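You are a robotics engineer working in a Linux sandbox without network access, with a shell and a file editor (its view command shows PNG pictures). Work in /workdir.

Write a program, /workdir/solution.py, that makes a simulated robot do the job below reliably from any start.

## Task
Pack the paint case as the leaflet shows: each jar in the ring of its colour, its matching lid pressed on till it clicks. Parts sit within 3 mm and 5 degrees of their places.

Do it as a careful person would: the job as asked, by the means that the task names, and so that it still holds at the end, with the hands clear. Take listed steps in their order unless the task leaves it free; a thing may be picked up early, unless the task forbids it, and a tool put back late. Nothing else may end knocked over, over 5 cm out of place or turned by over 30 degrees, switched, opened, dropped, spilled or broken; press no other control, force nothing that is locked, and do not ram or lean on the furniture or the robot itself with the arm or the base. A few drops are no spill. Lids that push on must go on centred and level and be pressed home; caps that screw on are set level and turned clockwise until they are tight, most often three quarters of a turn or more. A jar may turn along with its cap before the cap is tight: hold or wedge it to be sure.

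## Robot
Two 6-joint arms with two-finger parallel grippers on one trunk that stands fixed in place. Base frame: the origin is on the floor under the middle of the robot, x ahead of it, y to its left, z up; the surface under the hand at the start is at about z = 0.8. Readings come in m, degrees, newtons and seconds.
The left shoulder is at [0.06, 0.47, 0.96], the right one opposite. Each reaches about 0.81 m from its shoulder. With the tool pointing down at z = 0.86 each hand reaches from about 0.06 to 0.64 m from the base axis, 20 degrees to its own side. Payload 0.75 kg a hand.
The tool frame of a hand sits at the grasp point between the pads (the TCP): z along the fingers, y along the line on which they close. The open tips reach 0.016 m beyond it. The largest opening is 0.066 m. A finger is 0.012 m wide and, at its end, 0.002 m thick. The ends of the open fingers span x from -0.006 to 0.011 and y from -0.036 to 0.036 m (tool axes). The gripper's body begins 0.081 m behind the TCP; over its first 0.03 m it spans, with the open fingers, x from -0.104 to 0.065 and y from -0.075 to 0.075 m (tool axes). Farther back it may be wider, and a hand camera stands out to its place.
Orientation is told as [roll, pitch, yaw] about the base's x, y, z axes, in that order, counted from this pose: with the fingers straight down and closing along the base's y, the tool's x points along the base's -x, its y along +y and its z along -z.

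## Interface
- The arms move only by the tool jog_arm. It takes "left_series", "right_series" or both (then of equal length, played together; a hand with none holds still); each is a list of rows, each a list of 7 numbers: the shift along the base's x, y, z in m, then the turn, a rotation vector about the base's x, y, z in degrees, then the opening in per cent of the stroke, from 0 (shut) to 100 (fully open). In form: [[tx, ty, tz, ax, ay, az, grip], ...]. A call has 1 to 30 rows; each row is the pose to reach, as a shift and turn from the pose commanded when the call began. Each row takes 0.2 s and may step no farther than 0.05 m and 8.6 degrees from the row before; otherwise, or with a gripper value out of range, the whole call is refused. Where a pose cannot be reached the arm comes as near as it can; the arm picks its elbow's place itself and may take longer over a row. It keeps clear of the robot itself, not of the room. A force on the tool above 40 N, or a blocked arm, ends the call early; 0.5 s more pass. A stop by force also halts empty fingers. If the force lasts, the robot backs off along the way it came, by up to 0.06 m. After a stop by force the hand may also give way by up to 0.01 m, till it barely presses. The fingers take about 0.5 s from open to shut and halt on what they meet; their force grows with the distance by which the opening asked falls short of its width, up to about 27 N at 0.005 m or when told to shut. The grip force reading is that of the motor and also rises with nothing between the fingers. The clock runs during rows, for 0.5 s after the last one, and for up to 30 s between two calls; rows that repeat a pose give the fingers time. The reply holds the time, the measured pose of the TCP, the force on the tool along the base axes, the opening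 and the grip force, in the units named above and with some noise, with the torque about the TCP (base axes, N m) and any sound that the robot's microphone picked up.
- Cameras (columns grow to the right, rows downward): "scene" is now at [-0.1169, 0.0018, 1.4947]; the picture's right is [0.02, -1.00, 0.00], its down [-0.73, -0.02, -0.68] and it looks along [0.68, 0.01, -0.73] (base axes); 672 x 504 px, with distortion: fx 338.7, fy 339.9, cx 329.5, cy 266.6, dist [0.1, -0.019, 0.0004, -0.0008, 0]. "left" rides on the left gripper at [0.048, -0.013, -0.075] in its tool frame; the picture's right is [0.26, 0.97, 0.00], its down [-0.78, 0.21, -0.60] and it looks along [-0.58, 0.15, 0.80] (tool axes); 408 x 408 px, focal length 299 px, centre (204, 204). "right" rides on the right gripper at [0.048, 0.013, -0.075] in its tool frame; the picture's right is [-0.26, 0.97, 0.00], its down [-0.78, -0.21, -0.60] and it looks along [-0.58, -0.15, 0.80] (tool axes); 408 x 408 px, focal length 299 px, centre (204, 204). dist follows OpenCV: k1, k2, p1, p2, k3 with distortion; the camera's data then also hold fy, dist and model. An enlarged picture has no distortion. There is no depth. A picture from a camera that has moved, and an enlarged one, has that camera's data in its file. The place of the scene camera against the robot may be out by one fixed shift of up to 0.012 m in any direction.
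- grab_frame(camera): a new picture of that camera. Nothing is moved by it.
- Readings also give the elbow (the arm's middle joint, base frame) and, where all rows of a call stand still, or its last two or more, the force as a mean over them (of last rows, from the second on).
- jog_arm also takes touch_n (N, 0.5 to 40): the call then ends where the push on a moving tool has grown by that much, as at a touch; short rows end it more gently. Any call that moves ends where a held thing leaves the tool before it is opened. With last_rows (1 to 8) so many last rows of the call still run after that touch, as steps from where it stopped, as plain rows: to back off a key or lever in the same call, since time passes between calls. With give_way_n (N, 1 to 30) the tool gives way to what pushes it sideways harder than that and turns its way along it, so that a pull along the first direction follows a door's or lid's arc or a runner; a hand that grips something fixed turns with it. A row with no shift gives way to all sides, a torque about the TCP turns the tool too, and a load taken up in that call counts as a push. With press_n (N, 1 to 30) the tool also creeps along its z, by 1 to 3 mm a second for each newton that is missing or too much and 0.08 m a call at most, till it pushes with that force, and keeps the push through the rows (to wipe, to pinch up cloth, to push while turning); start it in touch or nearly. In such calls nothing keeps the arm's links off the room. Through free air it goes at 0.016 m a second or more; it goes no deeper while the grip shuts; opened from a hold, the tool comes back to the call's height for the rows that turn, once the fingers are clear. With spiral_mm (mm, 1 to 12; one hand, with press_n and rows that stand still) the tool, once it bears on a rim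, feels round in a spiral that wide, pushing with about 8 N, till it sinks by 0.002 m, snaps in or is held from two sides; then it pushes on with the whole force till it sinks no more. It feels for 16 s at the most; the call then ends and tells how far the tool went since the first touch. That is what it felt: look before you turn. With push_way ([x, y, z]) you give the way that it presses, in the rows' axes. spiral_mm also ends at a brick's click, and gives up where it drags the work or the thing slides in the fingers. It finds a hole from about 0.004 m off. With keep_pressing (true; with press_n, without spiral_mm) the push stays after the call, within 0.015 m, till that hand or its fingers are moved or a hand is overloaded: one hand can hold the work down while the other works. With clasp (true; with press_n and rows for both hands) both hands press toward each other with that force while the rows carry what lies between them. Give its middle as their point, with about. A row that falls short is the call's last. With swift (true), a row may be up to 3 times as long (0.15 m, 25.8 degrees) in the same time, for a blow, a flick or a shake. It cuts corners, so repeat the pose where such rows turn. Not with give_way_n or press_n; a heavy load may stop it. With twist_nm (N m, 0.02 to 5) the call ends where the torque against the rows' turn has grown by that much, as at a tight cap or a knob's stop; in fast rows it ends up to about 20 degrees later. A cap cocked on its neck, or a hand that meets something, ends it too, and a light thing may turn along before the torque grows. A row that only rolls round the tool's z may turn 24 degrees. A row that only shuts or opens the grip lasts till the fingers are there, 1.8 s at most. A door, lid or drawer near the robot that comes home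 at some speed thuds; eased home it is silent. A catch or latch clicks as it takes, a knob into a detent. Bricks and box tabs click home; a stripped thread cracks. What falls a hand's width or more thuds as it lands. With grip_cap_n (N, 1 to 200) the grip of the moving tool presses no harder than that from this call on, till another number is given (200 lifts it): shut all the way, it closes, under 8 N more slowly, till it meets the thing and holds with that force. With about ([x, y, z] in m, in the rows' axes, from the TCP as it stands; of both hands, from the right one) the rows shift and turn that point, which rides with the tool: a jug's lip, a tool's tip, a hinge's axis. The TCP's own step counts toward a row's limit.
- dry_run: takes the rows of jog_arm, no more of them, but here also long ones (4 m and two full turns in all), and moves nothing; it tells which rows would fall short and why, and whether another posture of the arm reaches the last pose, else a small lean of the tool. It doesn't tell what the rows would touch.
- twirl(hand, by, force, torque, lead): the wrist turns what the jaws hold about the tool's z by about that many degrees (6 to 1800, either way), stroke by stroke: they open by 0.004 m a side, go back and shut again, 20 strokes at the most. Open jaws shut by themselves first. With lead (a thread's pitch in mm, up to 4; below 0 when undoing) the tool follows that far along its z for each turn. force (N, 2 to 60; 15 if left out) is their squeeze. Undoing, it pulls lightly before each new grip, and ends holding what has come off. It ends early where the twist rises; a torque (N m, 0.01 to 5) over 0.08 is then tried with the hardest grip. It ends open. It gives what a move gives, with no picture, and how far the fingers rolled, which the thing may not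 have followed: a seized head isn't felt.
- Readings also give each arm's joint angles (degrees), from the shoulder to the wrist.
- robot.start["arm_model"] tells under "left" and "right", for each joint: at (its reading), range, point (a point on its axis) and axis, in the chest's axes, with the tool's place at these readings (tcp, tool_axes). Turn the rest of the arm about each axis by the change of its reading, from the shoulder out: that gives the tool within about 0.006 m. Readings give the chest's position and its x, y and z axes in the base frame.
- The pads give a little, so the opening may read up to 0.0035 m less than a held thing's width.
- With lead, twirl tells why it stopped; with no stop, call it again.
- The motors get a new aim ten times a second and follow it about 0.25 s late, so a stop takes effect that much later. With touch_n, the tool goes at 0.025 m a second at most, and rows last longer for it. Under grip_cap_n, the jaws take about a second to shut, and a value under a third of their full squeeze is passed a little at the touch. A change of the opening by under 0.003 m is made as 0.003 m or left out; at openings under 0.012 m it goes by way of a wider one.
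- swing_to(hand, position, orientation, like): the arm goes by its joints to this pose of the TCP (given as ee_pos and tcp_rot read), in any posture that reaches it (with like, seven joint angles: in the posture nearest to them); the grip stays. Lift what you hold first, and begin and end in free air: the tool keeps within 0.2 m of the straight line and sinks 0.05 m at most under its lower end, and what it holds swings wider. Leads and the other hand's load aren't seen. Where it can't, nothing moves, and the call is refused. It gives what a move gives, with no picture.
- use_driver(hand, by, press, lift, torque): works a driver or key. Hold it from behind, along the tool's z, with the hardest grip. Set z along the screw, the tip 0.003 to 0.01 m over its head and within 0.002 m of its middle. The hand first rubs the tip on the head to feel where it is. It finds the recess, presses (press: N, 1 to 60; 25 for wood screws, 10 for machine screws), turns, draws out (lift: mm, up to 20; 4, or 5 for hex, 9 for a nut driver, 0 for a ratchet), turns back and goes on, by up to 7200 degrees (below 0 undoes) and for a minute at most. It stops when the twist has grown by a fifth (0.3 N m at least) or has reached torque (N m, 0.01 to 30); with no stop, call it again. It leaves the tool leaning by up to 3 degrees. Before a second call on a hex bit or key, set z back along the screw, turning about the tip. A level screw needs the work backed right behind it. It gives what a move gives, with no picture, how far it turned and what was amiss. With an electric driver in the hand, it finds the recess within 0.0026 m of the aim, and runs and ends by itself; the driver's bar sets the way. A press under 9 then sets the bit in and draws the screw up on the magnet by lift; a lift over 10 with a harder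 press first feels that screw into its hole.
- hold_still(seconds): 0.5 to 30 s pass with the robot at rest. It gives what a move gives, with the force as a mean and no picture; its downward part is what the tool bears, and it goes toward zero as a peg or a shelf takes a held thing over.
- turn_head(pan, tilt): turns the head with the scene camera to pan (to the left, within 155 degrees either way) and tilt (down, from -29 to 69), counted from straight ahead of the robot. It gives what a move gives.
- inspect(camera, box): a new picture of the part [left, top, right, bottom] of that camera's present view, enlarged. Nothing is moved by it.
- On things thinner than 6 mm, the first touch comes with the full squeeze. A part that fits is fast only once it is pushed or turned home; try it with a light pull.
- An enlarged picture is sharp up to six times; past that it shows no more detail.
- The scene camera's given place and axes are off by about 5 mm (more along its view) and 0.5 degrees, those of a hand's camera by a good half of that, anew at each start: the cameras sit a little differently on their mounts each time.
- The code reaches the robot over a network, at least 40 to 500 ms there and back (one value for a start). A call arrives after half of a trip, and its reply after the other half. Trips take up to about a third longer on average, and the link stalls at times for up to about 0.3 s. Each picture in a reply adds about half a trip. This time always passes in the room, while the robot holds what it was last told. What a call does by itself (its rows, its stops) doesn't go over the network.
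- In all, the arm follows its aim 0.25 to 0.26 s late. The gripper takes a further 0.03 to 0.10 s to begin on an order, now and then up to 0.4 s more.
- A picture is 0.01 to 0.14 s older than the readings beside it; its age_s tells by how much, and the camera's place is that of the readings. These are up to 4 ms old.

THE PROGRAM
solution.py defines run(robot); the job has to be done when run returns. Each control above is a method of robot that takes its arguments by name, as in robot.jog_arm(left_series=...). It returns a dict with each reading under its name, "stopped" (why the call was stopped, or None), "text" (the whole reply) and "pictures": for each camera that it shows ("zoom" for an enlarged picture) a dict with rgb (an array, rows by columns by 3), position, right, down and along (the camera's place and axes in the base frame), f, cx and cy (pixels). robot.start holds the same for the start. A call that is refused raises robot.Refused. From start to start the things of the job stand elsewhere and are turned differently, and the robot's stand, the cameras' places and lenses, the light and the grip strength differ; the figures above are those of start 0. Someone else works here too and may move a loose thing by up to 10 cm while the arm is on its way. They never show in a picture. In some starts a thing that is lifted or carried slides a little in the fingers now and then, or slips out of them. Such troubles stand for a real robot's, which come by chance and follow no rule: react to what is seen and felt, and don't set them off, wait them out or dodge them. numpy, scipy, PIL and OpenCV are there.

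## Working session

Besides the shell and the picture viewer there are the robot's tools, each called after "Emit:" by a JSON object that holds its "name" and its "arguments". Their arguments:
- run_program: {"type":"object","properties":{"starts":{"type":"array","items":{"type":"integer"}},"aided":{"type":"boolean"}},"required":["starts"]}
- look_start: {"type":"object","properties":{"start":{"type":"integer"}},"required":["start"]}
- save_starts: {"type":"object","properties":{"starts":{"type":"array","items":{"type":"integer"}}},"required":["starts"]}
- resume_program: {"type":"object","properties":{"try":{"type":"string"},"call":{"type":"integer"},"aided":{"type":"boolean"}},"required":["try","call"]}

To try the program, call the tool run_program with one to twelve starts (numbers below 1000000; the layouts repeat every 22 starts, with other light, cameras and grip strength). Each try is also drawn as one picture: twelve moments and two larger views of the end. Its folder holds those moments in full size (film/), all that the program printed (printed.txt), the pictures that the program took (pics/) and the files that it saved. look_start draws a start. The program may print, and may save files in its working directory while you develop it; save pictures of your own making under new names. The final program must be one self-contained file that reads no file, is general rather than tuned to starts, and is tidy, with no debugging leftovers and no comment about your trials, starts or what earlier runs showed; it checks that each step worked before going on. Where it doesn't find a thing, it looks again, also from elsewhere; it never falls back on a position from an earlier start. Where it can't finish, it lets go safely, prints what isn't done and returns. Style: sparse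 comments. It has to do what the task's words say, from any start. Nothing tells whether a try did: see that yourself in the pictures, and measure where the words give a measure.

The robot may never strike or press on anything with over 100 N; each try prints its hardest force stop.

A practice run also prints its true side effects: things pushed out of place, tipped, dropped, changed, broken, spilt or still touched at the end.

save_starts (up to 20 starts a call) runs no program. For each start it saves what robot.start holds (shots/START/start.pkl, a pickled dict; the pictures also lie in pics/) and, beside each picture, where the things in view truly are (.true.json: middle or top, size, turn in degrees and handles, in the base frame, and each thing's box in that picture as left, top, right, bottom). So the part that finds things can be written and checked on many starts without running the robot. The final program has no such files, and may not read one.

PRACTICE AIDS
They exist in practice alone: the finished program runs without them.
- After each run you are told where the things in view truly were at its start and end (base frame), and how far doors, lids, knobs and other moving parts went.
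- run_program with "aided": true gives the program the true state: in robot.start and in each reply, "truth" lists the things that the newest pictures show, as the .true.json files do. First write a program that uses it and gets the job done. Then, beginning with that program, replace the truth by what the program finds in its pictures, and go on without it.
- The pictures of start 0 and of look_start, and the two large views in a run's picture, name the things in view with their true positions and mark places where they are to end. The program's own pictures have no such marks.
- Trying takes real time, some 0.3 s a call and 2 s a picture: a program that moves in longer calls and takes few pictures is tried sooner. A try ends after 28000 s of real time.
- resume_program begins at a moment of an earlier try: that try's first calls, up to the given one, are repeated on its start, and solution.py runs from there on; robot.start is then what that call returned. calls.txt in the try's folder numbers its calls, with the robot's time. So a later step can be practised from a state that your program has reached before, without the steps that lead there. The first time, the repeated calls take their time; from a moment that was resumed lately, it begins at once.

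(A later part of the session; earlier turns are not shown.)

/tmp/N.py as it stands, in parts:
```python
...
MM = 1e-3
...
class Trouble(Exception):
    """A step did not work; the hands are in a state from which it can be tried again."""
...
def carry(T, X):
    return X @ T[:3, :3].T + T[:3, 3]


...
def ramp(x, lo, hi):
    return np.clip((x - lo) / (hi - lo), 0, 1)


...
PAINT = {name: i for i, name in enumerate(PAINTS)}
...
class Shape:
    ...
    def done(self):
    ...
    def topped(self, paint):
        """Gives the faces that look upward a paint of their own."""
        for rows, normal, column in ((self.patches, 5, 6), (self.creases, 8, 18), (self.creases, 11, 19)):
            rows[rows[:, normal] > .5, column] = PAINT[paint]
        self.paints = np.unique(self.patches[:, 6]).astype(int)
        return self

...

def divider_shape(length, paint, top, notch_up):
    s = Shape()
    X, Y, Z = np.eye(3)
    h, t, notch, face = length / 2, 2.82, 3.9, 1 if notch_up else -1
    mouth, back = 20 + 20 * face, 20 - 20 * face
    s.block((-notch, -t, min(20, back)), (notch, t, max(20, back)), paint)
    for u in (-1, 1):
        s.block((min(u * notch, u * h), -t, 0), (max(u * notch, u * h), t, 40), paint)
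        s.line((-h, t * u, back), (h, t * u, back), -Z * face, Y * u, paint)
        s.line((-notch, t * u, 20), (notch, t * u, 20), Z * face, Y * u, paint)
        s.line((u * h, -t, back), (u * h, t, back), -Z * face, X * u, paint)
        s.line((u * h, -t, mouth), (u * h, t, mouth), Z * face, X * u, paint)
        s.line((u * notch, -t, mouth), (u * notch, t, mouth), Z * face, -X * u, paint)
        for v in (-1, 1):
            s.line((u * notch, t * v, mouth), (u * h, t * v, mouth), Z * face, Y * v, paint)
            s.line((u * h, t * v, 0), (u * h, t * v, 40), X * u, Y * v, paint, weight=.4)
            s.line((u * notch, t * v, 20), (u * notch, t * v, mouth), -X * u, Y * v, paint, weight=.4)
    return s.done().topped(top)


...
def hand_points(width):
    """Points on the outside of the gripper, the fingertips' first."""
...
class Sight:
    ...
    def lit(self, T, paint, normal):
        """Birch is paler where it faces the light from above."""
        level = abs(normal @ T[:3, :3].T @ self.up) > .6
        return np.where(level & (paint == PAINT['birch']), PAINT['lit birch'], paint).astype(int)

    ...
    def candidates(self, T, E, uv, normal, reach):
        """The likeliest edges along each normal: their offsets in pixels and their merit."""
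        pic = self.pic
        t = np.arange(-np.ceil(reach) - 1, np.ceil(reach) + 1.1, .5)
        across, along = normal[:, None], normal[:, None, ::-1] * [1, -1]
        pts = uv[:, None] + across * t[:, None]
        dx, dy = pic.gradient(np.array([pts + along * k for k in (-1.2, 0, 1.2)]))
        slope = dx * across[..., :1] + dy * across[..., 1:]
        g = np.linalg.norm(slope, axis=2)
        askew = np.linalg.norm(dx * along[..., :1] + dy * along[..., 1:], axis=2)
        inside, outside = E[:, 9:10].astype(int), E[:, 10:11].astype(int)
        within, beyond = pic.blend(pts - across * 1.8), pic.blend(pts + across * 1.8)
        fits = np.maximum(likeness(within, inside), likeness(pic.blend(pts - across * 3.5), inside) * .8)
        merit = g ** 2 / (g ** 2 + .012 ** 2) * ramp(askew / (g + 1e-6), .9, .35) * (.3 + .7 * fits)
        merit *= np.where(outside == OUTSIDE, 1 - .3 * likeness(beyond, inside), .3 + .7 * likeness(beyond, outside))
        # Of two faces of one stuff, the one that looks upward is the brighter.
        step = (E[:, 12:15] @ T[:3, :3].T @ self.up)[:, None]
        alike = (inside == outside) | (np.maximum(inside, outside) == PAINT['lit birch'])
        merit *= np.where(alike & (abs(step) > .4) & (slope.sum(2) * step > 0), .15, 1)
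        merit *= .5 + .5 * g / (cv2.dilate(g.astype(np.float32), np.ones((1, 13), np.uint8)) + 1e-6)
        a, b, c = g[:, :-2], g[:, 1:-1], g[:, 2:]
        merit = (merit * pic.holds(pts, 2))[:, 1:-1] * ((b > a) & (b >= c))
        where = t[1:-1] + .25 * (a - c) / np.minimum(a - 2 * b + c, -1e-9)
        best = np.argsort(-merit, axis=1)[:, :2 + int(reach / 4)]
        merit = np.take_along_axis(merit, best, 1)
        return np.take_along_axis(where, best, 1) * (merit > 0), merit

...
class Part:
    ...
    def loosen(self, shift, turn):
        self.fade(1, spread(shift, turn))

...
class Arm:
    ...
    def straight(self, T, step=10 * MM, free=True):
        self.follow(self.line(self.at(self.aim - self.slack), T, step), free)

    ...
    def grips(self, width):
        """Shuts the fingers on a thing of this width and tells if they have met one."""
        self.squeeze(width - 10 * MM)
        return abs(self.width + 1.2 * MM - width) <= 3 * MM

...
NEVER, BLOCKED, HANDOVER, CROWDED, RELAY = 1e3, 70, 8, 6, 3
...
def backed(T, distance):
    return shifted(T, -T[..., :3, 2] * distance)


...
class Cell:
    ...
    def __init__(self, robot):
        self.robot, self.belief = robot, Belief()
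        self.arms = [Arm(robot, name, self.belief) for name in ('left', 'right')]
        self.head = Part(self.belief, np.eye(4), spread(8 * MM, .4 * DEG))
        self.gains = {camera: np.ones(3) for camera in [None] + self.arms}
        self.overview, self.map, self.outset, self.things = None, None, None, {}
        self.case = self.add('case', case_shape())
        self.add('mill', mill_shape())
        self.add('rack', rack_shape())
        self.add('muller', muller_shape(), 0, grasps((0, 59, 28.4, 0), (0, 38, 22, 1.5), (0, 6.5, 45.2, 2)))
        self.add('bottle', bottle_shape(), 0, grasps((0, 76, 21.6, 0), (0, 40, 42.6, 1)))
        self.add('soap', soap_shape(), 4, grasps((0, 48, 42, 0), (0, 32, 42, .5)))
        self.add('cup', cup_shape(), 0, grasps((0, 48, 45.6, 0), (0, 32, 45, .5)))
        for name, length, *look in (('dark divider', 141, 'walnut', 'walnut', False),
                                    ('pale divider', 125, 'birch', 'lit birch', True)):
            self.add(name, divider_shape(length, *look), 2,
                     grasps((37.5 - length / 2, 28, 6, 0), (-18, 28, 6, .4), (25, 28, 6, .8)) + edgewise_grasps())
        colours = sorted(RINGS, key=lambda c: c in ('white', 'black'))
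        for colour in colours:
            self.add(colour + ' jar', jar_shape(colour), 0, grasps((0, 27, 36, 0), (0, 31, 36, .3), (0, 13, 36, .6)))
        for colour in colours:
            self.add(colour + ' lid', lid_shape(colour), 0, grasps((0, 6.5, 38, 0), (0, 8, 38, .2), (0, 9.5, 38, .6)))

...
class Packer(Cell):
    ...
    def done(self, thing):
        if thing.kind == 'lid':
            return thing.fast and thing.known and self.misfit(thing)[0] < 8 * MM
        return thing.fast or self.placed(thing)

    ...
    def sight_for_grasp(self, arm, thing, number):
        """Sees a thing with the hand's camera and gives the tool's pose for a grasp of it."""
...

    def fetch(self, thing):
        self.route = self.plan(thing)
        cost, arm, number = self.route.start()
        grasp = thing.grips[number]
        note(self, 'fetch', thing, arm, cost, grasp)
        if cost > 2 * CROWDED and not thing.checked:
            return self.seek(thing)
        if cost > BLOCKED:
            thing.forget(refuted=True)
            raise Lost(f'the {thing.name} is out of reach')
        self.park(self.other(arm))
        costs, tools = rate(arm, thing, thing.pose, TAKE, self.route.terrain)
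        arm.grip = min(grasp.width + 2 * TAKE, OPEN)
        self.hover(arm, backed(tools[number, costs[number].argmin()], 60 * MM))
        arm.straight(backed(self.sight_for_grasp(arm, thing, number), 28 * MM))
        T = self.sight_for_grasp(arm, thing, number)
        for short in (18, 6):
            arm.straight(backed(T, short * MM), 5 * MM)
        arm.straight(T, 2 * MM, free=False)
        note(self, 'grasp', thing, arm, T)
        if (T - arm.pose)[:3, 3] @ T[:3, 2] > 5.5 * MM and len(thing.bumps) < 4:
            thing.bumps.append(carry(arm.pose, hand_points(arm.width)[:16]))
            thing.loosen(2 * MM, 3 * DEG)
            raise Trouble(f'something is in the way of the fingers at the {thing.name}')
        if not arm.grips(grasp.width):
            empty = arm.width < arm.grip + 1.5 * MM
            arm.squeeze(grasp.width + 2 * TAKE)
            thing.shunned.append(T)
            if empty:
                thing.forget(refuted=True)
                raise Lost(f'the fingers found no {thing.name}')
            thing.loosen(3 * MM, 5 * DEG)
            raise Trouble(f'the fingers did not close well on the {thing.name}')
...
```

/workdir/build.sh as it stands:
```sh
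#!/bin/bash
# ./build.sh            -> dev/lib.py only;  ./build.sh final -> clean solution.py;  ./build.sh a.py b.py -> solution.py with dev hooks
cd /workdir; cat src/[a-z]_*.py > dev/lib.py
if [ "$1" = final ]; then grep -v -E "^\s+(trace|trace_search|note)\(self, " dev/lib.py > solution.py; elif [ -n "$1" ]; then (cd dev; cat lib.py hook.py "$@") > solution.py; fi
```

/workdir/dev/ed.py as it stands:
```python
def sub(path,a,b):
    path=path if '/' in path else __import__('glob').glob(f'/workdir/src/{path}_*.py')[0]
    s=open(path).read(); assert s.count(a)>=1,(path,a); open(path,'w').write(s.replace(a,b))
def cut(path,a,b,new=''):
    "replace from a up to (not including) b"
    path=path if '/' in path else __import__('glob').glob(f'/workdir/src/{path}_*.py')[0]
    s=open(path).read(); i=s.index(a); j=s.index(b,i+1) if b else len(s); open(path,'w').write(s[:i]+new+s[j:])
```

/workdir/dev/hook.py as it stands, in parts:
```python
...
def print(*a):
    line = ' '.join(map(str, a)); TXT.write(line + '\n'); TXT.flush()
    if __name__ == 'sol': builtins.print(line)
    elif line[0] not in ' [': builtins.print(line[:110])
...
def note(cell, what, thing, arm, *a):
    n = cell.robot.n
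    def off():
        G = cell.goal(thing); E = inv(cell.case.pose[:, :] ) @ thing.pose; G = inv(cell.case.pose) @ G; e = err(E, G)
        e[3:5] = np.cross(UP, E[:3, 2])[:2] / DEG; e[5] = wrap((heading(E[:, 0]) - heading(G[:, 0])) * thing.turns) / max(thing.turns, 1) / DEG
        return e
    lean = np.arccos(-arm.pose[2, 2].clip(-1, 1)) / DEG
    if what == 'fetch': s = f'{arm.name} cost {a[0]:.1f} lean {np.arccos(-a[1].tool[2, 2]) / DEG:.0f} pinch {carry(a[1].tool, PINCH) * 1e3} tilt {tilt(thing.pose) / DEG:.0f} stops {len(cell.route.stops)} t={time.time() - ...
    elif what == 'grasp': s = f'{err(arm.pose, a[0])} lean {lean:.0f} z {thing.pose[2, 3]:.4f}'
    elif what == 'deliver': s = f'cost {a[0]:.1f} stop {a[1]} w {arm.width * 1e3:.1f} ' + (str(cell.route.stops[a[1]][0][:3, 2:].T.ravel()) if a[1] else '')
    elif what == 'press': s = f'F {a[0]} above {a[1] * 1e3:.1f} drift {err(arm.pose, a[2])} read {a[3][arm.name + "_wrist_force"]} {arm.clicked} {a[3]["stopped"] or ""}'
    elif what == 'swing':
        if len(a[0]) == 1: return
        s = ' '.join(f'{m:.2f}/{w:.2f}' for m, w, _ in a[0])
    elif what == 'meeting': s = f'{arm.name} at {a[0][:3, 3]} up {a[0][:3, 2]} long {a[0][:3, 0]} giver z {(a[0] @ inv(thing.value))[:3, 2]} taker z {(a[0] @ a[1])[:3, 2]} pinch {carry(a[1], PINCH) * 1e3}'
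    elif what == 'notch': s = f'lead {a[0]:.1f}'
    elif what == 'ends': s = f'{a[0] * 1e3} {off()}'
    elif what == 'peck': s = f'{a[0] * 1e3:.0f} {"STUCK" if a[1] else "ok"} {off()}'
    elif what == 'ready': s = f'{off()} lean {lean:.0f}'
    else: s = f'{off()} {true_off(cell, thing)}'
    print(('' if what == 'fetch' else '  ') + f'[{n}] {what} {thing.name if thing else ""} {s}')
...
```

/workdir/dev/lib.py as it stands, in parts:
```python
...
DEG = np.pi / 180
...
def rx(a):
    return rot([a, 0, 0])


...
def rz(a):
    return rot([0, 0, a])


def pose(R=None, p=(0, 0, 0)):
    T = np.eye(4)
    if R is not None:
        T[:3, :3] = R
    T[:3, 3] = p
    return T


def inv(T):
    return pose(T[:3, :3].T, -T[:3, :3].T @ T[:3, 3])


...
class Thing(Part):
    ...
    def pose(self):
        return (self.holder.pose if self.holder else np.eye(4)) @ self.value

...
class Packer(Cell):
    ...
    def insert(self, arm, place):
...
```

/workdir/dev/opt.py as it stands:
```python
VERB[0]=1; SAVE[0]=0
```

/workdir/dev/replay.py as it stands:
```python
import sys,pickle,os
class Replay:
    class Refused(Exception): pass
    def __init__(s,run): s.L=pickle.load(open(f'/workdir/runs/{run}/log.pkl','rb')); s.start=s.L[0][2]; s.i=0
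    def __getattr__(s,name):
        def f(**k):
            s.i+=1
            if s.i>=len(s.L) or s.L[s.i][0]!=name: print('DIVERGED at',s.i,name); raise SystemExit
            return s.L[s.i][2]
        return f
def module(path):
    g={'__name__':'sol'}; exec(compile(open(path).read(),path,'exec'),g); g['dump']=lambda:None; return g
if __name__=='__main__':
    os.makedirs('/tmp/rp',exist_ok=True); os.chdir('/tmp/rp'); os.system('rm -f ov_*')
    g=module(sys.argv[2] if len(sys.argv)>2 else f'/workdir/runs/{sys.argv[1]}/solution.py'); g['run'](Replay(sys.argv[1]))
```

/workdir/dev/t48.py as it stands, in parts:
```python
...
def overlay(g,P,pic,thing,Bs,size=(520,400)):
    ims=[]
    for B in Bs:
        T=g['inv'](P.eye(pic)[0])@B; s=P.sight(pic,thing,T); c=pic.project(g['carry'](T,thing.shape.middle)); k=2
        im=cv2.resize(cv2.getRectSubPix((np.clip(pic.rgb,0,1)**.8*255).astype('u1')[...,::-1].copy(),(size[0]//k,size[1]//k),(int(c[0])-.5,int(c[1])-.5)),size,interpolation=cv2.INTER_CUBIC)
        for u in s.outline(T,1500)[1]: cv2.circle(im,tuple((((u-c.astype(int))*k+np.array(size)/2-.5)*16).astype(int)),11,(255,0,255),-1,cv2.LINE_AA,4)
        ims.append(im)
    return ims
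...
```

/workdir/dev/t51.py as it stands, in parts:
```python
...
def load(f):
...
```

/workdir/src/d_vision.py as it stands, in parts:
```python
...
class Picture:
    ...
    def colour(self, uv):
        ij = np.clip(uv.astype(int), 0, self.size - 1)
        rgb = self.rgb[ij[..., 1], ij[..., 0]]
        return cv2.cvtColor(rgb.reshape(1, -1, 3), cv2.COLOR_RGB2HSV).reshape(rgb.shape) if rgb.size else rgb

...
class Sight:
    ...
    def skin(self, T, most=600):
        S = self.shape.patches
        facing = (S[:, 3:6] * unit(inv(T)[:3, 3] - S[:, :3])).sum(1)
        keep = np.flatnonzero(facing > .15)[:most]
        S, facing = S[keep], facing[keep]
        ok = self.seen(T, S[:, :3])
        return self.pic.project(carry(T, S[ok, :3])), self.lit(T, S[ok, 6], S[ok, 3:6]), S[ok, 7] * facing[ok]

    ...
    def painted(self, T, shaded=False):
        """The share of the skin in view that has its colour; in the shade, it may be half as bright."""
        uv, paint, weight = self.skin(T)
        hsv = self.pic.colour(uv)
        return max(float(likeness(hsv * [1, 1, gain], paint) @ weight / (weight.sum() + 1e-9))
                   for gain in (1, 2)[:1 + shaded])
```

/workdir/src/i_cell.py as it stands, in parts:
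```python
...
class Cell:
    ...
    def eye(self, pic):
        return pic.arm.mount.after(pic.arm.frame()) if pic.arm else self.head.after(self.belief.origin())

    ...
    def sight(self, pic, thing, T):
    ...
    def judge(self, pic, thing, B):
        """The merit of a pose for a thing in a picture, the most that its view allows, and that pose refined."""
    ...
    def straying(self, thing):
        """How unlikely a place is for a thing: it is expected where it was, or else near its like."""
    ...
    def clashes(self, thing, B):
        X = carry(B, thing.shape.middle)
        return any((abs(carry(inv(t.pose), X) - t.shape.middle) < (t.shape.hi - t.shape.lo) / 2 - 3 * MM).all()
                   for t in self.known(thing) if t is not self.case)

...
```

```bash
cd /workdir; ./build.sh opt.py; cp solution.py /tmp/N.py; ls runs/039_start2004/*.bin; cat runs/039_start2004/log.txt | cut -c1-200 | tail -40; sed -n 1,60p src/b_shapes*; cd dev; python3 t51.py /tmp/m.jpg $(ls /workdir/runs/039_start2004/snap_*.bin | sort -V | head -5)
```

```text
runs/039_start2004/snap_100.bin
runs/039_start2004/snap_103.bin
runs/039_start2004/snap_105.bin
runs/039_start2004/snap_107.bin
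runs/039_start2004/snap_116.bin
runs/039_start2004/snap_118.bin
runs/039_start2004/snap_120.bin
runs/039_start2004/snap_122.bin
runs/039_start2004/snap_124.bin
runs/039_start2004/snap_127.bin
runs/039_start2004/snap_129.bin
runs/039_start2004/snap_131.bin
runs/039_start2004/snap_134.bin
runs/039_start2004/snap_137.bin
runs/039_start2004/snap_140.bin
runs/039_start2004/snap_142.bin
runs/039_start2004/snap_144.bin
runs/039_start2004/snap_153.bin
runs/039_start2004/snap_155.bin
runs/039_start2004/snap_157.bin
runs/039_start2004/snap_159.bin
runs/039_start2004/snap_162.bin
runs/039_start2004/snap_164.bin
runs/039_start2004/snap_167.bin
runs/039_start2004/snap_170.bin
runs/039_start2004/snap_173.bin
runs/039_start2004/snap_176.bin
runs/039_start2004/snap_179.bin
runs/039_start2004/snap_181.bin
runs/039_start2004/snap_183.bin
runs/039_start2004/snap_192.bin
runs/039_start2004/snap_77.bin
runs/039_start2004/snap_79.bin
runs/039_start2004/snap_81.bin
runs/039_start2004/snap_83.bin
runs/039_start2004/snap_86.bin
runs/039_start2004/snap_88.bin
runs/039_start2004/snap_91.bin
runs/039_start2004/snap_94.bin
runs/039_start2004/snap_97.bin
  search r dark divider [(-0.0, 0, (456, -251)), (-0.0, 0, (448, -245)), (-0.0, 0, (444, -244))]
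 TRUE dark divider [0.453, -0.289, 0.819] -91.0 63 [0.807, 0.831] 144
  search r dark divider [(0.21, 70, (421, -229)), (0.18, 1, (427, -251)), (0.14, 24, (443, -235))]
the dark divider was not found
 TRUE dark divider [0.453, -0.289, 0.819] -91.0 63 [0.807, 0.831] 153
  search s dark divider [(0.2, 16, (508, -307)), (0.18, 16, (508, -306)), (0.17, 74, (504, -309))]
 TRUE dark divider [0.453, -0.289, 0.819] -91.0 63 [0.807, 0.831] 153
  search s dark divider [(0.2, 16, (508, -307)), (0.18, 16, (508, -306)), (0.17, 74, (504, -309))]
 TRUE dark divider [0.453, -0.289, 0.819] -91.0 63 [0.807, 0.831] 155
  search r dark divider [(0.19, 17, (434, -264)), (0.17, 32, (404, -270)), (0.17, 29, (407, -270))]
 TRUE dark divider [0.453, -0.289, 0.819] -91.0 63 [0.807, 0.831] 157
  search r dark divider [(0.22, 47, (447, -290)), (0.21, 63, (450, -288)), (0.21, 1, (424, -244))]
 TRUE dark divider [0.453, -0.289, 0.819] -91.0 63 [0.807, 0.831] 159
  search r dark divider [(0.22, 89, (440, -253)), (0.2, 89, (440, -217)), (0.17, 82, (438, -250))]
 TRUE dark divider [0.453, -0.289, 0.819] -91.0 63 [0.807, 0.831] 162
  search l dark divider [(-0.18, 1, (382, 121)), (-0.2, 0, (377, 118)), (-0.22, 13, (386, 113))]
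 TRUE dark divider [0.453, -0.289, 0.819] -91.0 63 [0.807, 0.831] 164
  search l dark divider [(-0.21, 0, (467, 388)), (-0.21, 0, (457, 355)), (-0.23, 66, (483, 382))]
 TRUE dark divider [0.453, -0.289, 0.819] -91.0 63 [0.807, 0.831] 167
  search r dark divider [(0.29, 61, (442, -293)), (0.29, 61, (442, -293)), (0.28, 65, (446, -289))]
 TRUE dark divider [0.453, -0.289, 0.819] -91.0 63 [0.807, 0.831] 170
  search l dark divider [(-0.09, 35, (531, 505)), (-0.14, 89, (519, 216)), (-0.15, 0, (468, 388))]
 TRUE dark divider [0.453, -0.289, 0.819] -91.0 63 [0.807, 0.831] 173
  search r dark divider [(0.19, 89, (437, -248)), (0.18, 89, (441, -248)), (0.18, 84, (441, -208))]
 TRUE dark divider [0.453, -0.289, 0.819] -91.0 63 [0.807, 0.831] 176
  search l dark divider [(0.24, 58, (471, -322)), (0.23, 57, (463, -270)), (0.2, 89, (451, -273))]
 TRUE dark divider [0.453, -0.289, 0.819] -91.0 63 [0.807, 0.831] 179
  search r dark divider [(0.32, 62, (456, -284)), (0.32, 62, (456, -285)), (0.32, 62, (451, -287))]
 TRUE dark divider [0.453, -0.289, 0.819] -91.0 63 [0.807, 0.831] 181
  search r dark divider [(0.14, 115, (447, -231)), (0.07, 64, (471, -203)), (-0.01, 35, (448, -230))]
 TRUE dark divider [0.453, -0.289, 0.819] -91.0 63 [0.807, 0.831] 183
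  search r dark divider [(0.09, 122, (416, -267)), (-0.0, 0, (494, -261)), (-0.0, 0, (485, -254))]
the dark divider was not found
 TRUE dark divider [0.453, -0.289, 0.819] -91.0 63 [0.807, 0.831] 192
  search s dark divider [(0.2, 16, (508, -307)), (0.19, 16, (508, -310)), (0.16, 75, (503, -309))]
 TRUE dark divider [0.453, -0.289, 0.819] -91.0 63 [0.807, 0.831] 192
  search s dark divider [(0.2, 16, (508, -307)), (0.2, 16, (507, -307)), (0.19, 16, (508, -310))]
ENOUGH
Not done: dark divider
END calls 193 t=1177 clock=738 270660


# ---------------------------------------------------------------- colours and shapes

# hue (middle and half width, degrees), saturation and value ranges
PAINTS = {
    'red': (2, 11, .45, 1.2, .14, 1.2), 'yellow': (44, 8, .58, 1.2, .22, 1.2),
    'lemon': (51, 13, .42, 1.2, .30, 1.2), 'green': (132, 28, .32, 1.2, .10, 1.2),
    'blue': (229, 18, .30, 1.2, .12, 1.2), 'white': (0, 200, -1, .20, .37, 1.2),
    'black': (0, 200, -1, .48, -1, .32), 'jet': (0, 200, -1, .48, -1, .32),
    'neck': (0, 200, -1, .22, .26, 1.2), 'grey': (0, 200, -1, .24, .16, .80),
    'teal': (145, 45, .14, .62, .12, 1.2), 'pink': (14, 14, .12, .48, .18, 1.2),
    'amber': (22, 7, .65, 1.2, .15, 1.2), 'walnut': (17, 13, .16, .76, .07, .40),
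    'birch': (38, 6, .30, .62, .22, 1.2), 'beech': (28, 7, .46, .88, .13, 1.2),
    'china': (0, 200, -1, .34, .22, 1.2), 'pine': (160, 40, .15, .70, .04, .30),
    'wood': (34, 13, .22, .70, .30, 1.2), 'lit birch': (42, 10, .22, .44, .20, 1.2),
    'slat': (38, 6, .30, .62, .22, 1.2), 'any': (0, 200, -1, 2, -1, 2),
}
PAINT = {name: i for i, name in enumerate(PAINTS)}
PAINT_TABLE = np.array(list(PAINTS.values()), np.float32)
OUTSIDE = -1
NEUTRALS = {'grey': np.array([.57, .56, .52]), 'white': np.array([.99, 1, 1.025])}


def likeness(hsv, paint):
    """How well colours fit a paint, from 0 to 1."""
    hue, width, s0, s1, v0, v1 = np.moveaxis(PAINT_TABLE[paint], -1, 0)
    h, s, v = np.moveaxis(hsv, -1, 0)
    off = np.abs((h - hue + 180) % 360 - 180)
    # In glare, a yellow lid turns pale and a black one grey.
    if np.any(glare := paint == PAINT['lemon']):
        s = s + .14 * glare * ramp(h, 42, 47)
    fits = (ramp(off, width + 5, width - 1) * ramp(s, s0 - .10, s0 + .02) * ramp(s, s1 + .10, s1 - .02)
            * ramp(v, v0 - .08, v0 + .02) * ramp(v, v1 + .10, v1 - .02))
    if np.any(glare := paint == PAINT['jet']):
        fits = np.maximum(fits, glare * ramp(s, .3, .2) * ramp(v, .72, .6) * np.where(abs(h - 210) < 50, .8, .4))
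    return fits


class Shape:
    """A rigid shape, held as samples of its edges and its skin and as solids that hide things."""

    def __init__(self, pitch=2 * MM, rounding=0.0):
        self.pitch, self.rounding = pitch, rounding
        self.creases, self.patches, self.cones, self.blocks, self.hulls, self.turned = [], [], [], [], [], []

    def add_edge(self, P, along, n1, n2, d1, d2, paint1, paint2, weight):
        cols = [np.broadcast_to(v, P.shape) for v in (P, along, n1, n2, d1, d2)]
        self.creases.append(np.hstack(cols + [np.tile([PAINT[paint1], PAINT[paint2], weight], (len(P), 1))]))

    def add_skin(self, P, normal, paint, weight=1):
        self.patches.append(np.hstack([P, np.broadcast_to(normal, P.shape),
                                       np.tile([PAINT[paint], weight], (len(P), 1))]))

    def steps(self, length, pitch=None):
        n = max(1, int(round(length / (pitch or self.pitch))))
        return ((np.arange(n) + .5) / n)[:, None]

    def line(self, a, b, n1, n2, paint1, paint2=None, weight=1, convex=True):
        a, b, n1, n2 = (np.array(v, float) for v in (a, b, n1, n2))
start2004snap_77.bin dark s tilt 63 19s -> None | 0.20 [ 60. -19.   8.] y4 t16; 0.14 [ 64. -22.   2.] y1 t43; 0.14 [ 65. -18.   2.] y2 t43;
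start2004snap_79.bin dark h tilt 63 7s -> None | 0.13 [-37.  25.   3.] y-5 t27; -0.06 [ 16. -98.   6.] y79 t1; -0.09 [  21. -116.   -9.] y79 t80;
start2004snap_81.bin dark h tilt 63 9s -> None | 0.25 [-28.  56.   7.] y2 t1; 0.07 [ 55. -21.   6.] y2 t55; 0.07 [ 55. -19.   7.] y1 t54;
start2004snap_83.bin dark h tilt 63 9s -> None | 0.20 [-17.  53. -12.] y-88 t88; 0.19 [-16.  52.  -5.] y-89 t75; 0.18 [-15.  55. -13.] y90 t92;
start2004snap_86.bin dark h tilt 63 9s -> None | -0.18 [-70. 409.   3.] y80 t1; -0.42 [-116.  435.    5.] y39 t20; -0.43 [-96. 416.  -4.] y24 t66;
```

```bash
cd /workdir/dev; cat > t53.py <<'E'
import sys,os,pickle,numpy as np,time,cv2
sys.path.insert(0,'/workdir/dev')
from t51 import *
ims=[]
for f in sys.argv[1:]:
    P,pic,thing,t=load(f)
    best=[]
    for s in (1,-1):
        R=rz(t['yaw']*DEG)@rx(s*t['tilt']*DEG); B=pose(R,np.array(t['centre'])-R@thing.shape.middle)
        for B in (B,g['overturned'](thing.shape,B)):
            m,most,B2=P.judge(pic,thing,B); best.append((m,most,B2))
    m,most,B=max(best,key=lambda b:b[0]); T=inv(P.eye(pic)[0])@B; sight=P.sight(pic,thing,T)
    uv=sight.skin(T)[0]
    np.set_printoptions(precision=2)
    print(f[-12:],'h' if pic.arm else 's',f'merit {m:.2f} most {most:.2f} paint {sight.painted(T):.2f} stray {P.straying(thing)(B):.2f} clash {P.clashes(thing,B)}',np.percentile(pic.colour(uv),[20,50,80],axis=0).T.ravel() if len(uv) else '')
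    ims+=overlay(g,P,pic,thing,[B],(500,400))
while len(ims)%3: ims.append(ims[0]*0)
cv2.imwrite('/tmp/m.jpg',np.vstack([np.hstack(ims[i:i+3]) for i in range(0,len(ims),3)]))
E
python3 t53.py /workdir/runs/039_start2004/snap_{77,79,81,157,167,179}.bin
```

```text
/snap_77.bin s merit 0.25 most 0.96 paint 0.17 stray 0.00 clash False [ 7.16 12.04 27.59  0.09  0.14  0.2   0.41  0.46  0.49]
/snap_79.bin h merit 0.12 most 0.97 paint 0.06 stray 0.00 clash False [  5.32  17.82 350.18   0.08   0.11   0.15   0.45   0.5    0.56]
/snap_81.bin h merit 0.16 most 0.99 paint 0.08 stray 0.00 clash False [  4.52   9.76 349.53   0.09   0.12   0.16   0.44   0.47   0.51]
snap_157.bin h merit 0.25 most 0.98 paint 0.17 stray 0.00 clash False [ 5.49  9.57 19.47  0.1   0.13  0.17  0.41  0.45  0.49]
snap_167.bin h merit 0.37 most 0.99 paint 0.39 stray 0.00 clash False [11.96 14.8  19.93  0.2   0.24  0.3   0.41  0.44  0.49]
snap_179.bin h merit 0.46 most 0.91 paint 0.56 stray 0.00 clash False [11.81 15.01 17.64  0.21  0.24  0.29  0.39  0.42  0.46]
```

View /tmp/m.jpg

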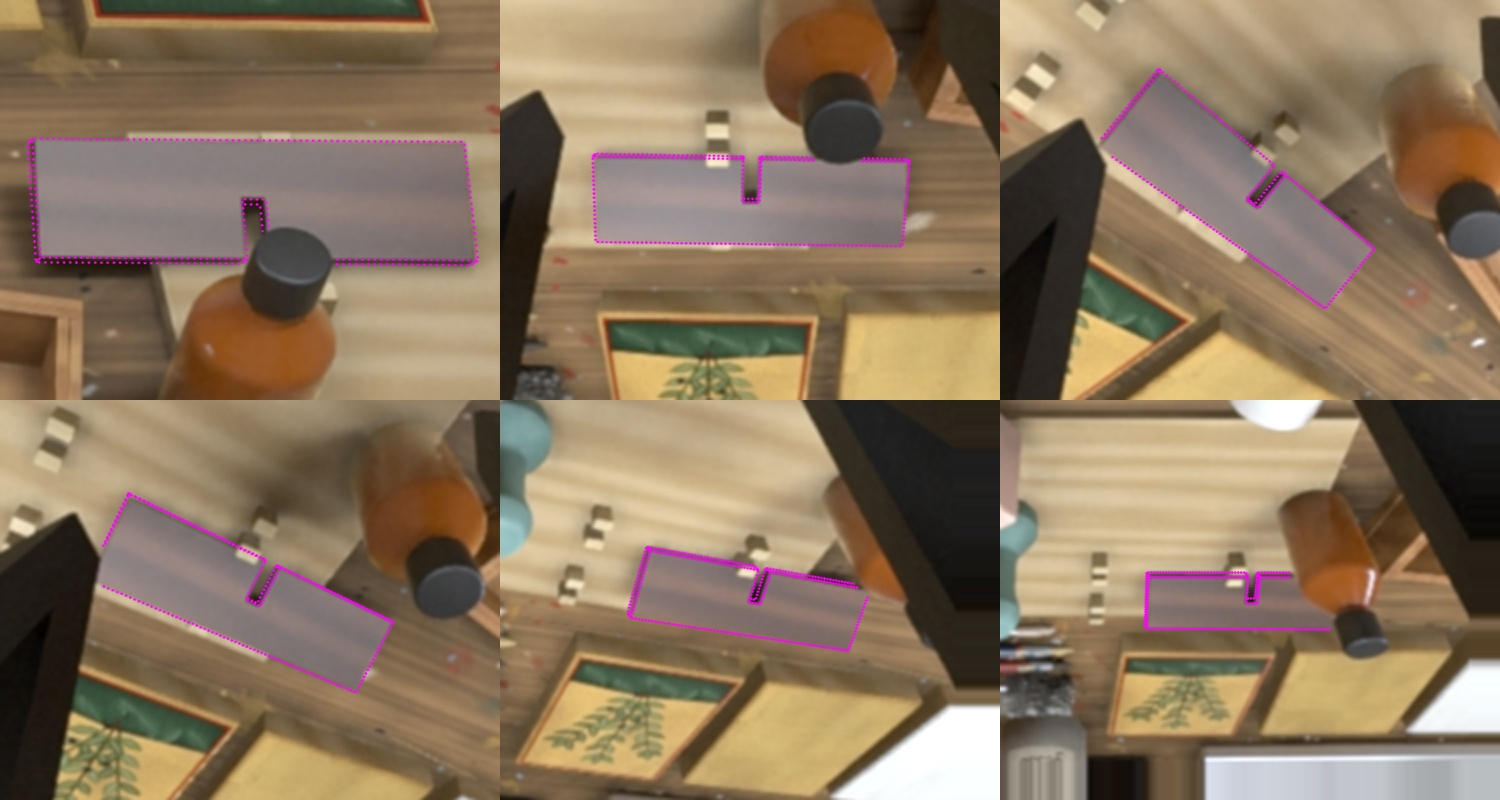

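```bash
cd /workdir/dev; python3 - <<'E'
import glob,pickle
for f in sorted(glob.glob('/workdir/runs/03[6-9]*/snap_*.bin')+glob.glob('/tmp/snaps/*.bin')):
    try: S=pickle.load(open(f,'rb'))
    except Exception as e: print(f,e); continue
    if S['name']=='dark divider' and '039_start2004' not in f: print(f,S['truth']['tilt'],S['arm'],'first' in S)
E
grep -n "topped" -A8 ../src/b_shapes.py; grep -n "paints" ../src/*.py
```

```text
/workdir/runs/039_start2002/snap_79.bin 0 None True
/workdir/runs/039_start2002/snap_81.bin 0 right True
126:    def topped(self, paint):
127-        """Gives the faces that look upward a paint of their own."""
128-        for rows, normal, column in ((self.patches, 5, 6), (self.creases, 8, 18), (self.creases, 11, 19)):
129-            rows[rows[:, normal] > .5, column] = PAINT[paint]
130-        self.paints = np.unique(self.patches[:, 6]).astype(int)
131-        return self
132-
133-    def edges(self, eye):
134-        """Rows of point, tangent, way inward, paint inside, paint outside, weight, step of the normal."""
../src/b_shapes.py:123:        self.paints = np.unique(self.patches[:, 6]).astype(int)
../src/b_shapes.py:130:        self.paints = np.unique(self.patches[:, 6]).astype(int)
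../src/d_vision.py:201:        paints, index = np.unique(S[:, 6].astype(int), return_inverse=True)
../src/d_vision.py:202:        paint_maps = [m - np.sqrt(m.mean()) * .5 for m in (likeness(pic.coarse, paint) for paint in paints)]
../src/g_find.py:49:        paints = [cv2.GaussianBlur(likeness(pic.coarse, p), (0, 0), 1) for p in shape.paints]
../src/g_find.py:50:        self.maps = np.array(paints + pic.ridges)
../src/g_find.py:51:        self.maps[:len(paints), taken], self.maps[len(paints):, taken] = .28, .15
../src/g_find.py:57:        paint = self.maps[np.bincount(np.searchsorted(self.shape.paints, skin[:, 6]), skin[:, 7]).argmax()]
../src/g_find.py:71:        outer = (E[:, 10] == OUTSIDE) * E[:, 11] * np.isin(E[:, 9], shape.paints)
../src/g_find.py:73:        layer = np.r_[np.searchsorted(shape.paints, np.r_[paint, E[:, 9] * (outer > 0)]), len(shape.paints) + way]
```

```bash
cd /workdir; sed -n 133,182p src/b_shapes.py; cat dev/ed.py
```

```text
    def edges(self, eye):
        """Rows of point, tangent, way inward, paint inside, paint outside, weight, step of the normal."""
        P, along, n1, n2, d1, d2 = np.split(self.creases[:, :18], 6, axis=1)
        p1, p2, weight = self.creases[:, 18:].T
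        sight = unit(eye - P)
        c1, c2 = (n1 * sight).sum(1), (n2 * sight).sum(1)
        both = (c1 > 0) & (c2 > 0)
        first = np.where(both, c1 > c2, c1 > 0)[:, None]
        if self.rounding:
            grazing = n1 * abs(c2[:, None]) + n2 * abs(c1[:, None])
            P = P + self.rounding * unit(np.where(both[:, None], n1 + n2, grazing))
        rows = np.column_stack([
            P, along, np.where(first, d1, d2), np.where(first[:, 0], p1, p2),
            np.where(both, np.where(first[:, 0], p2, p1), OUTSIDE), np.where(both, weight, 1),
            np.where(first, n1 - n2, n2 - n1) * both[:, None]])
        rows = rows[((c1 > 0) | (c2 > 0)) & (rows[:, 11] > 0)]
        r, z, nr, nz, paint, trust = self.cones.T
        cosine = (r - nz * (eye[2] - z) / nr) / (np.hypot(eye[0], eye[1]) + 1e-9)
        for side in (1, -1):
            a = heading(eye) + side * np.arccos(np.clip(cosine, -1, 1))
            out = np.c_[np.cos(a), np.sin(a), 0 * a]
            rim = np.column_stack([out * r[:, None] + np.outer(z, UP), np.outer(nr, UP) - out * nz[:, None],
                                   -out * nr[:, None] - np.outer(nz, UP), paint, 0 * a + OUTSIDE, trust, 0 * out])
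            rows = np.vstack([rows, rim[abs(cosine) < .98]])
        return rows

    def hides(self, X, eye, slack):
        """Whether the lines from the points X to the eye pass through the shape, grown by -slack."""
        ray = eye - X
        ray = np.where(abs(ray) < 1e-9, 1e-9, ray)

        def span(lo, hi):
            a, b = (lo + slack - X) / ray, (hi - slack - X) / ray
            return np.maximum(np.minimum(a, b).max(1), 0), np.minimum(np.maximum(a, b).min(1), 1)

        hidden = np.zeros(len(X), bool)
        for lo, hi in self.blocks:
            hidden |= np.less(*span(lo, hi))
        for planes in self.hulls:
            rate = ray @ planes[:, :3].T
            t = -(X @ planes[:, :3].T + planes[:, 3] + slack) / np.where(abs(rate) < 1e-12, 1e-12, rate)
            hidden |= np.where(rate < 0, t, 0).max(1).clip(0) < np.where(rate >= 0, t, 1).min(1)
        if self.round:
            t0, t1 = span(self.lo, self.hi)
            near = np.flatnonzero(t0 < t1)
            t = t0[near, None] + (t1 - t0)[near, None] * np.linspace(0, 1, 24) ** 1.5
            Y = X[near, None] + ray[near, None] * t[..., None]
            limit = np.interp(Y[..., 2], self.turned[:, 1], self.turned[:, 0])
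            hidden[near] |= (np.hypot(Y[..., 0], Y[..., 1]) < limit - slack).any(1)
        return hidden
def sub(path,a,b):
    path=path if '/' in path else __import__('glob').glob(f'/workdir/src/{path}_*.py')[0]
    s=open(path).read(); assert s.count(a)>=1,(path,a); open(path,'w').write(s.replace(a,b))
def cut(path,a,b,new=''):
    "replace from a up to (not including) b"
    path=path if '/' in path else __import__('glob').glob(f'/workdir/src/{path}_*.py')[0]
    s=open(path).read(); i=s.index(a); j=s.index(b,i+1) if b else len(s); open(path,'w').write(s[:i]+new+s[j:])
```

```bash
cd /workdir; python3 - <<'E'
import sys; sys.path.insert(0,'/workdir/dev')
from ed import sub,cut
sub('b',"""    'slat': (38, 6, .30, .62, .22, 1.2), 'any': (0, 200, -1, 2, -1, 2),
""","""    'slat': (38, 6, .30, .62, .22, 1.2), 'lit walnut': (17, 13, .16, .76, .07, .40),
    'any': (0, 200, -1, 2, -1, 2),
""")
sub('b',"OUTSIDE = -1\n","LIT = np.array([PAINT.get('lit ' + name, i) for name, i in PAINT.items()])\nOUTSIDE = -1\n")
sub('b',"# In glare, a yellow lid turns pale and a black one grey.","# In glare, a yellow lid turns pale, a black one grey and walnut mauve.")
sub('b',"""np.where(abs(h - 210) < 50, .8, .4))
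""","""np.where(abs(h - 210) < 50, .8, .4))
    if np.any(glare := paint == PAINT['lit walnut']):
        mauve = ramp(abs((h + 178) % 360 - 180), 24, 16) * ramp(abs(s - .2), .17, .12) * ramp(v, .7, .6)
        fits = np.maximum(fits, glare * mauve)
""")
sub('d','''"""Birch is paler where it faces the light from above."""''','''"""Wood is paler where it faces the light from above."""''')
sub('d',"return np.where(level & (paint == PAINT['birch']), PAINT['lit birch'], paint).astype(int)","return np.where(level, LIT[paint.astype(int)], paint).astype(int)")
sub('d',"""        alike = (inside == outside) | (np.maximum(inside, outside) == PAINT['lit birch'])
        merit *= np.where(alike & (abs(step) > .4)""","""        merit *= np.where((LIT[inside] == LIT[outside]) & (abs(step) > .4)""")
sub('c',"def divider_shape(length, paint, top, notch_up):","def divider_shape(length, paint, notch_up):")
sub('c',"return s.done().topped(top)","return s.done().topped('lit ' + paint)")
sub('i',"""        for name, length, *look in (('dark divider', 141, 'walnut', 'walnut', False),
                                    ('pale divider', 125, 'birch', 'lit birch', True)):
""","""        for name, length, *look in (('dark divider', 141, 'walnut', False), ('pale divider', 125, 'birch', True)):
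""")
cut('j',"        arm.straight(backed(self.sight_for_grasp(arm, thing, number), 28 * MM))","        if not arm.grips(grasp.width):","""        self.approach(arm, thing, self.sight_for_grasp(arm, thing, number), (50, 39, 28) if cost > CROWDED else (28,))
        T = self.sight_for_grasp(arm, thing, number)
        self.approach(arm, thing, T, (18, 6, 0))
        note(self, 'grasp', thing, arm, T)
""")
sub('j',"    def fetch(self, thing):",'''    def approach(self, arm, thing, T, stages):
        """Brings the fingers to some millimetres short of a grasp, stage by stage, and notes what they bump into."""
        for short in stages:
            arm.straight(backed(T, short * MM), (8 if short > 20 else 5 if short else 2) * MM, free=short > 0)
            lag = (T - arm.pose)[:3, 3] @ T[:3, 2] - short * MM
            note(self, 'lag', thing, arm, short, lag)
            if lag > (5.5 if short == 0 and len(thing.bumps) < 4 else 8.5) * MM:
                thing.bumps.append(carry(arm.pose, hand_points(arm.width)[:16]))
                thing.shunned += [T] * (short > 0)
                thing.loosen(2 * MM, 3 * DEG)
                raise Trouble(f'something is in the way of the fingers at the {thing.name}')

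    def fetch(self, thing):''')
sub('/workdir/dev/hook.py',"    elif what == 'notch':","    elif what == 'lag':\n        if abs(a[1]) < .003: return\n        s = f'{a[0]} {a[1] * 1e3:.1f}'\n    elif what == 'notch':")
E
./build.sh opt.py; cp solution.py /tmp/N.py; cd dev; python3 t53.py /workdir/runs/039_start2004/snap_{77,79,81,157,167,179}.bin;  python3 t51.py /tmp/m.jpg /workdir/runs/039_start2004/snap_{77,79}.bin /workdir/runs/039_start2002/snap_{79,81}.bin
```

```text
/snap_77.bin s merit 0.79 most 0.96 paint 0.98 stray 0.00 clash False [ 6.76 11.99 27.22  0.09  0.14  0.2   0.41  0.46  0.49]
/snap_79.bin h merit 0.70 most 0.97 paint 0.86 stray 0.00 clash False [  5.22  15.13 349.87   0.08   0.11   0.15   0.45   0.5    0.56]
/snap_81.bin h merit 0.72 most 0.99 paint 0.92 stray 0.00 clash False [  5.14  10.06 348.98   0.09   0.12   0.17   0.44   0.47   0.5 ]
snap_157.bin h merit 0.70 most 0.97 paint 0.98 stray 0.00 clash False [ 5.09 10.74 33.93  0.1   0.13  0.18  0.41  0.44  0.48]
snap_167.bin h merit 0.71 most 0.99 paint 0.93 stray 0.00 clash False [11.79 14.9  20.2   0.2   0.24  0.3   0.41  0.44  0.49]
snap_179.bin h merit 0.63 most 0.91 paint 0.92 stray 0.00 clash False [11.81 15.01 17.64  0.21  0.24  0.29  0.39  0.42  0.46]
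start2004snap_77.bin dark s tilt 63 18s -> [14. -1. -3.] y-0 t64 | 0.78 [14. -1. -4.] y-0 t64; 0.77 [14. -1. -3.] y-0 t64; 0.77 [11.  0.  0.] y0 t65;
start2004snap_79.bin dark h tilt 63 10s -> [11.  1.  0.] y-0 t66 | 0.75 [11.  0.  1.] y-1 t55; 0.75 [11.  0.  1.] y-1 t51; 0.71 [11. -0.  1.] y-1 t66;
start2002snap_79.bin dark s tilt 0 18s -> [ 3. -4. -4.] y-0 t1 | 0.87 [ 3. -4. -5.] y-0 t1; 0.87 [ 3. -4. -4.] y-0 t1; 0.87 [-0. -3. -2.] y0 t1;
start2002snap_81.bin dark h tilt 0 11s -> [ 0. -3. -2.] y-0 t1 | 0.85 [ 0. -2. -2.] y0 t1; 0.85 [-0. -2. -2.] y-0 t1; 0.85 [-0. -2. -2.] y-0 t1;
```

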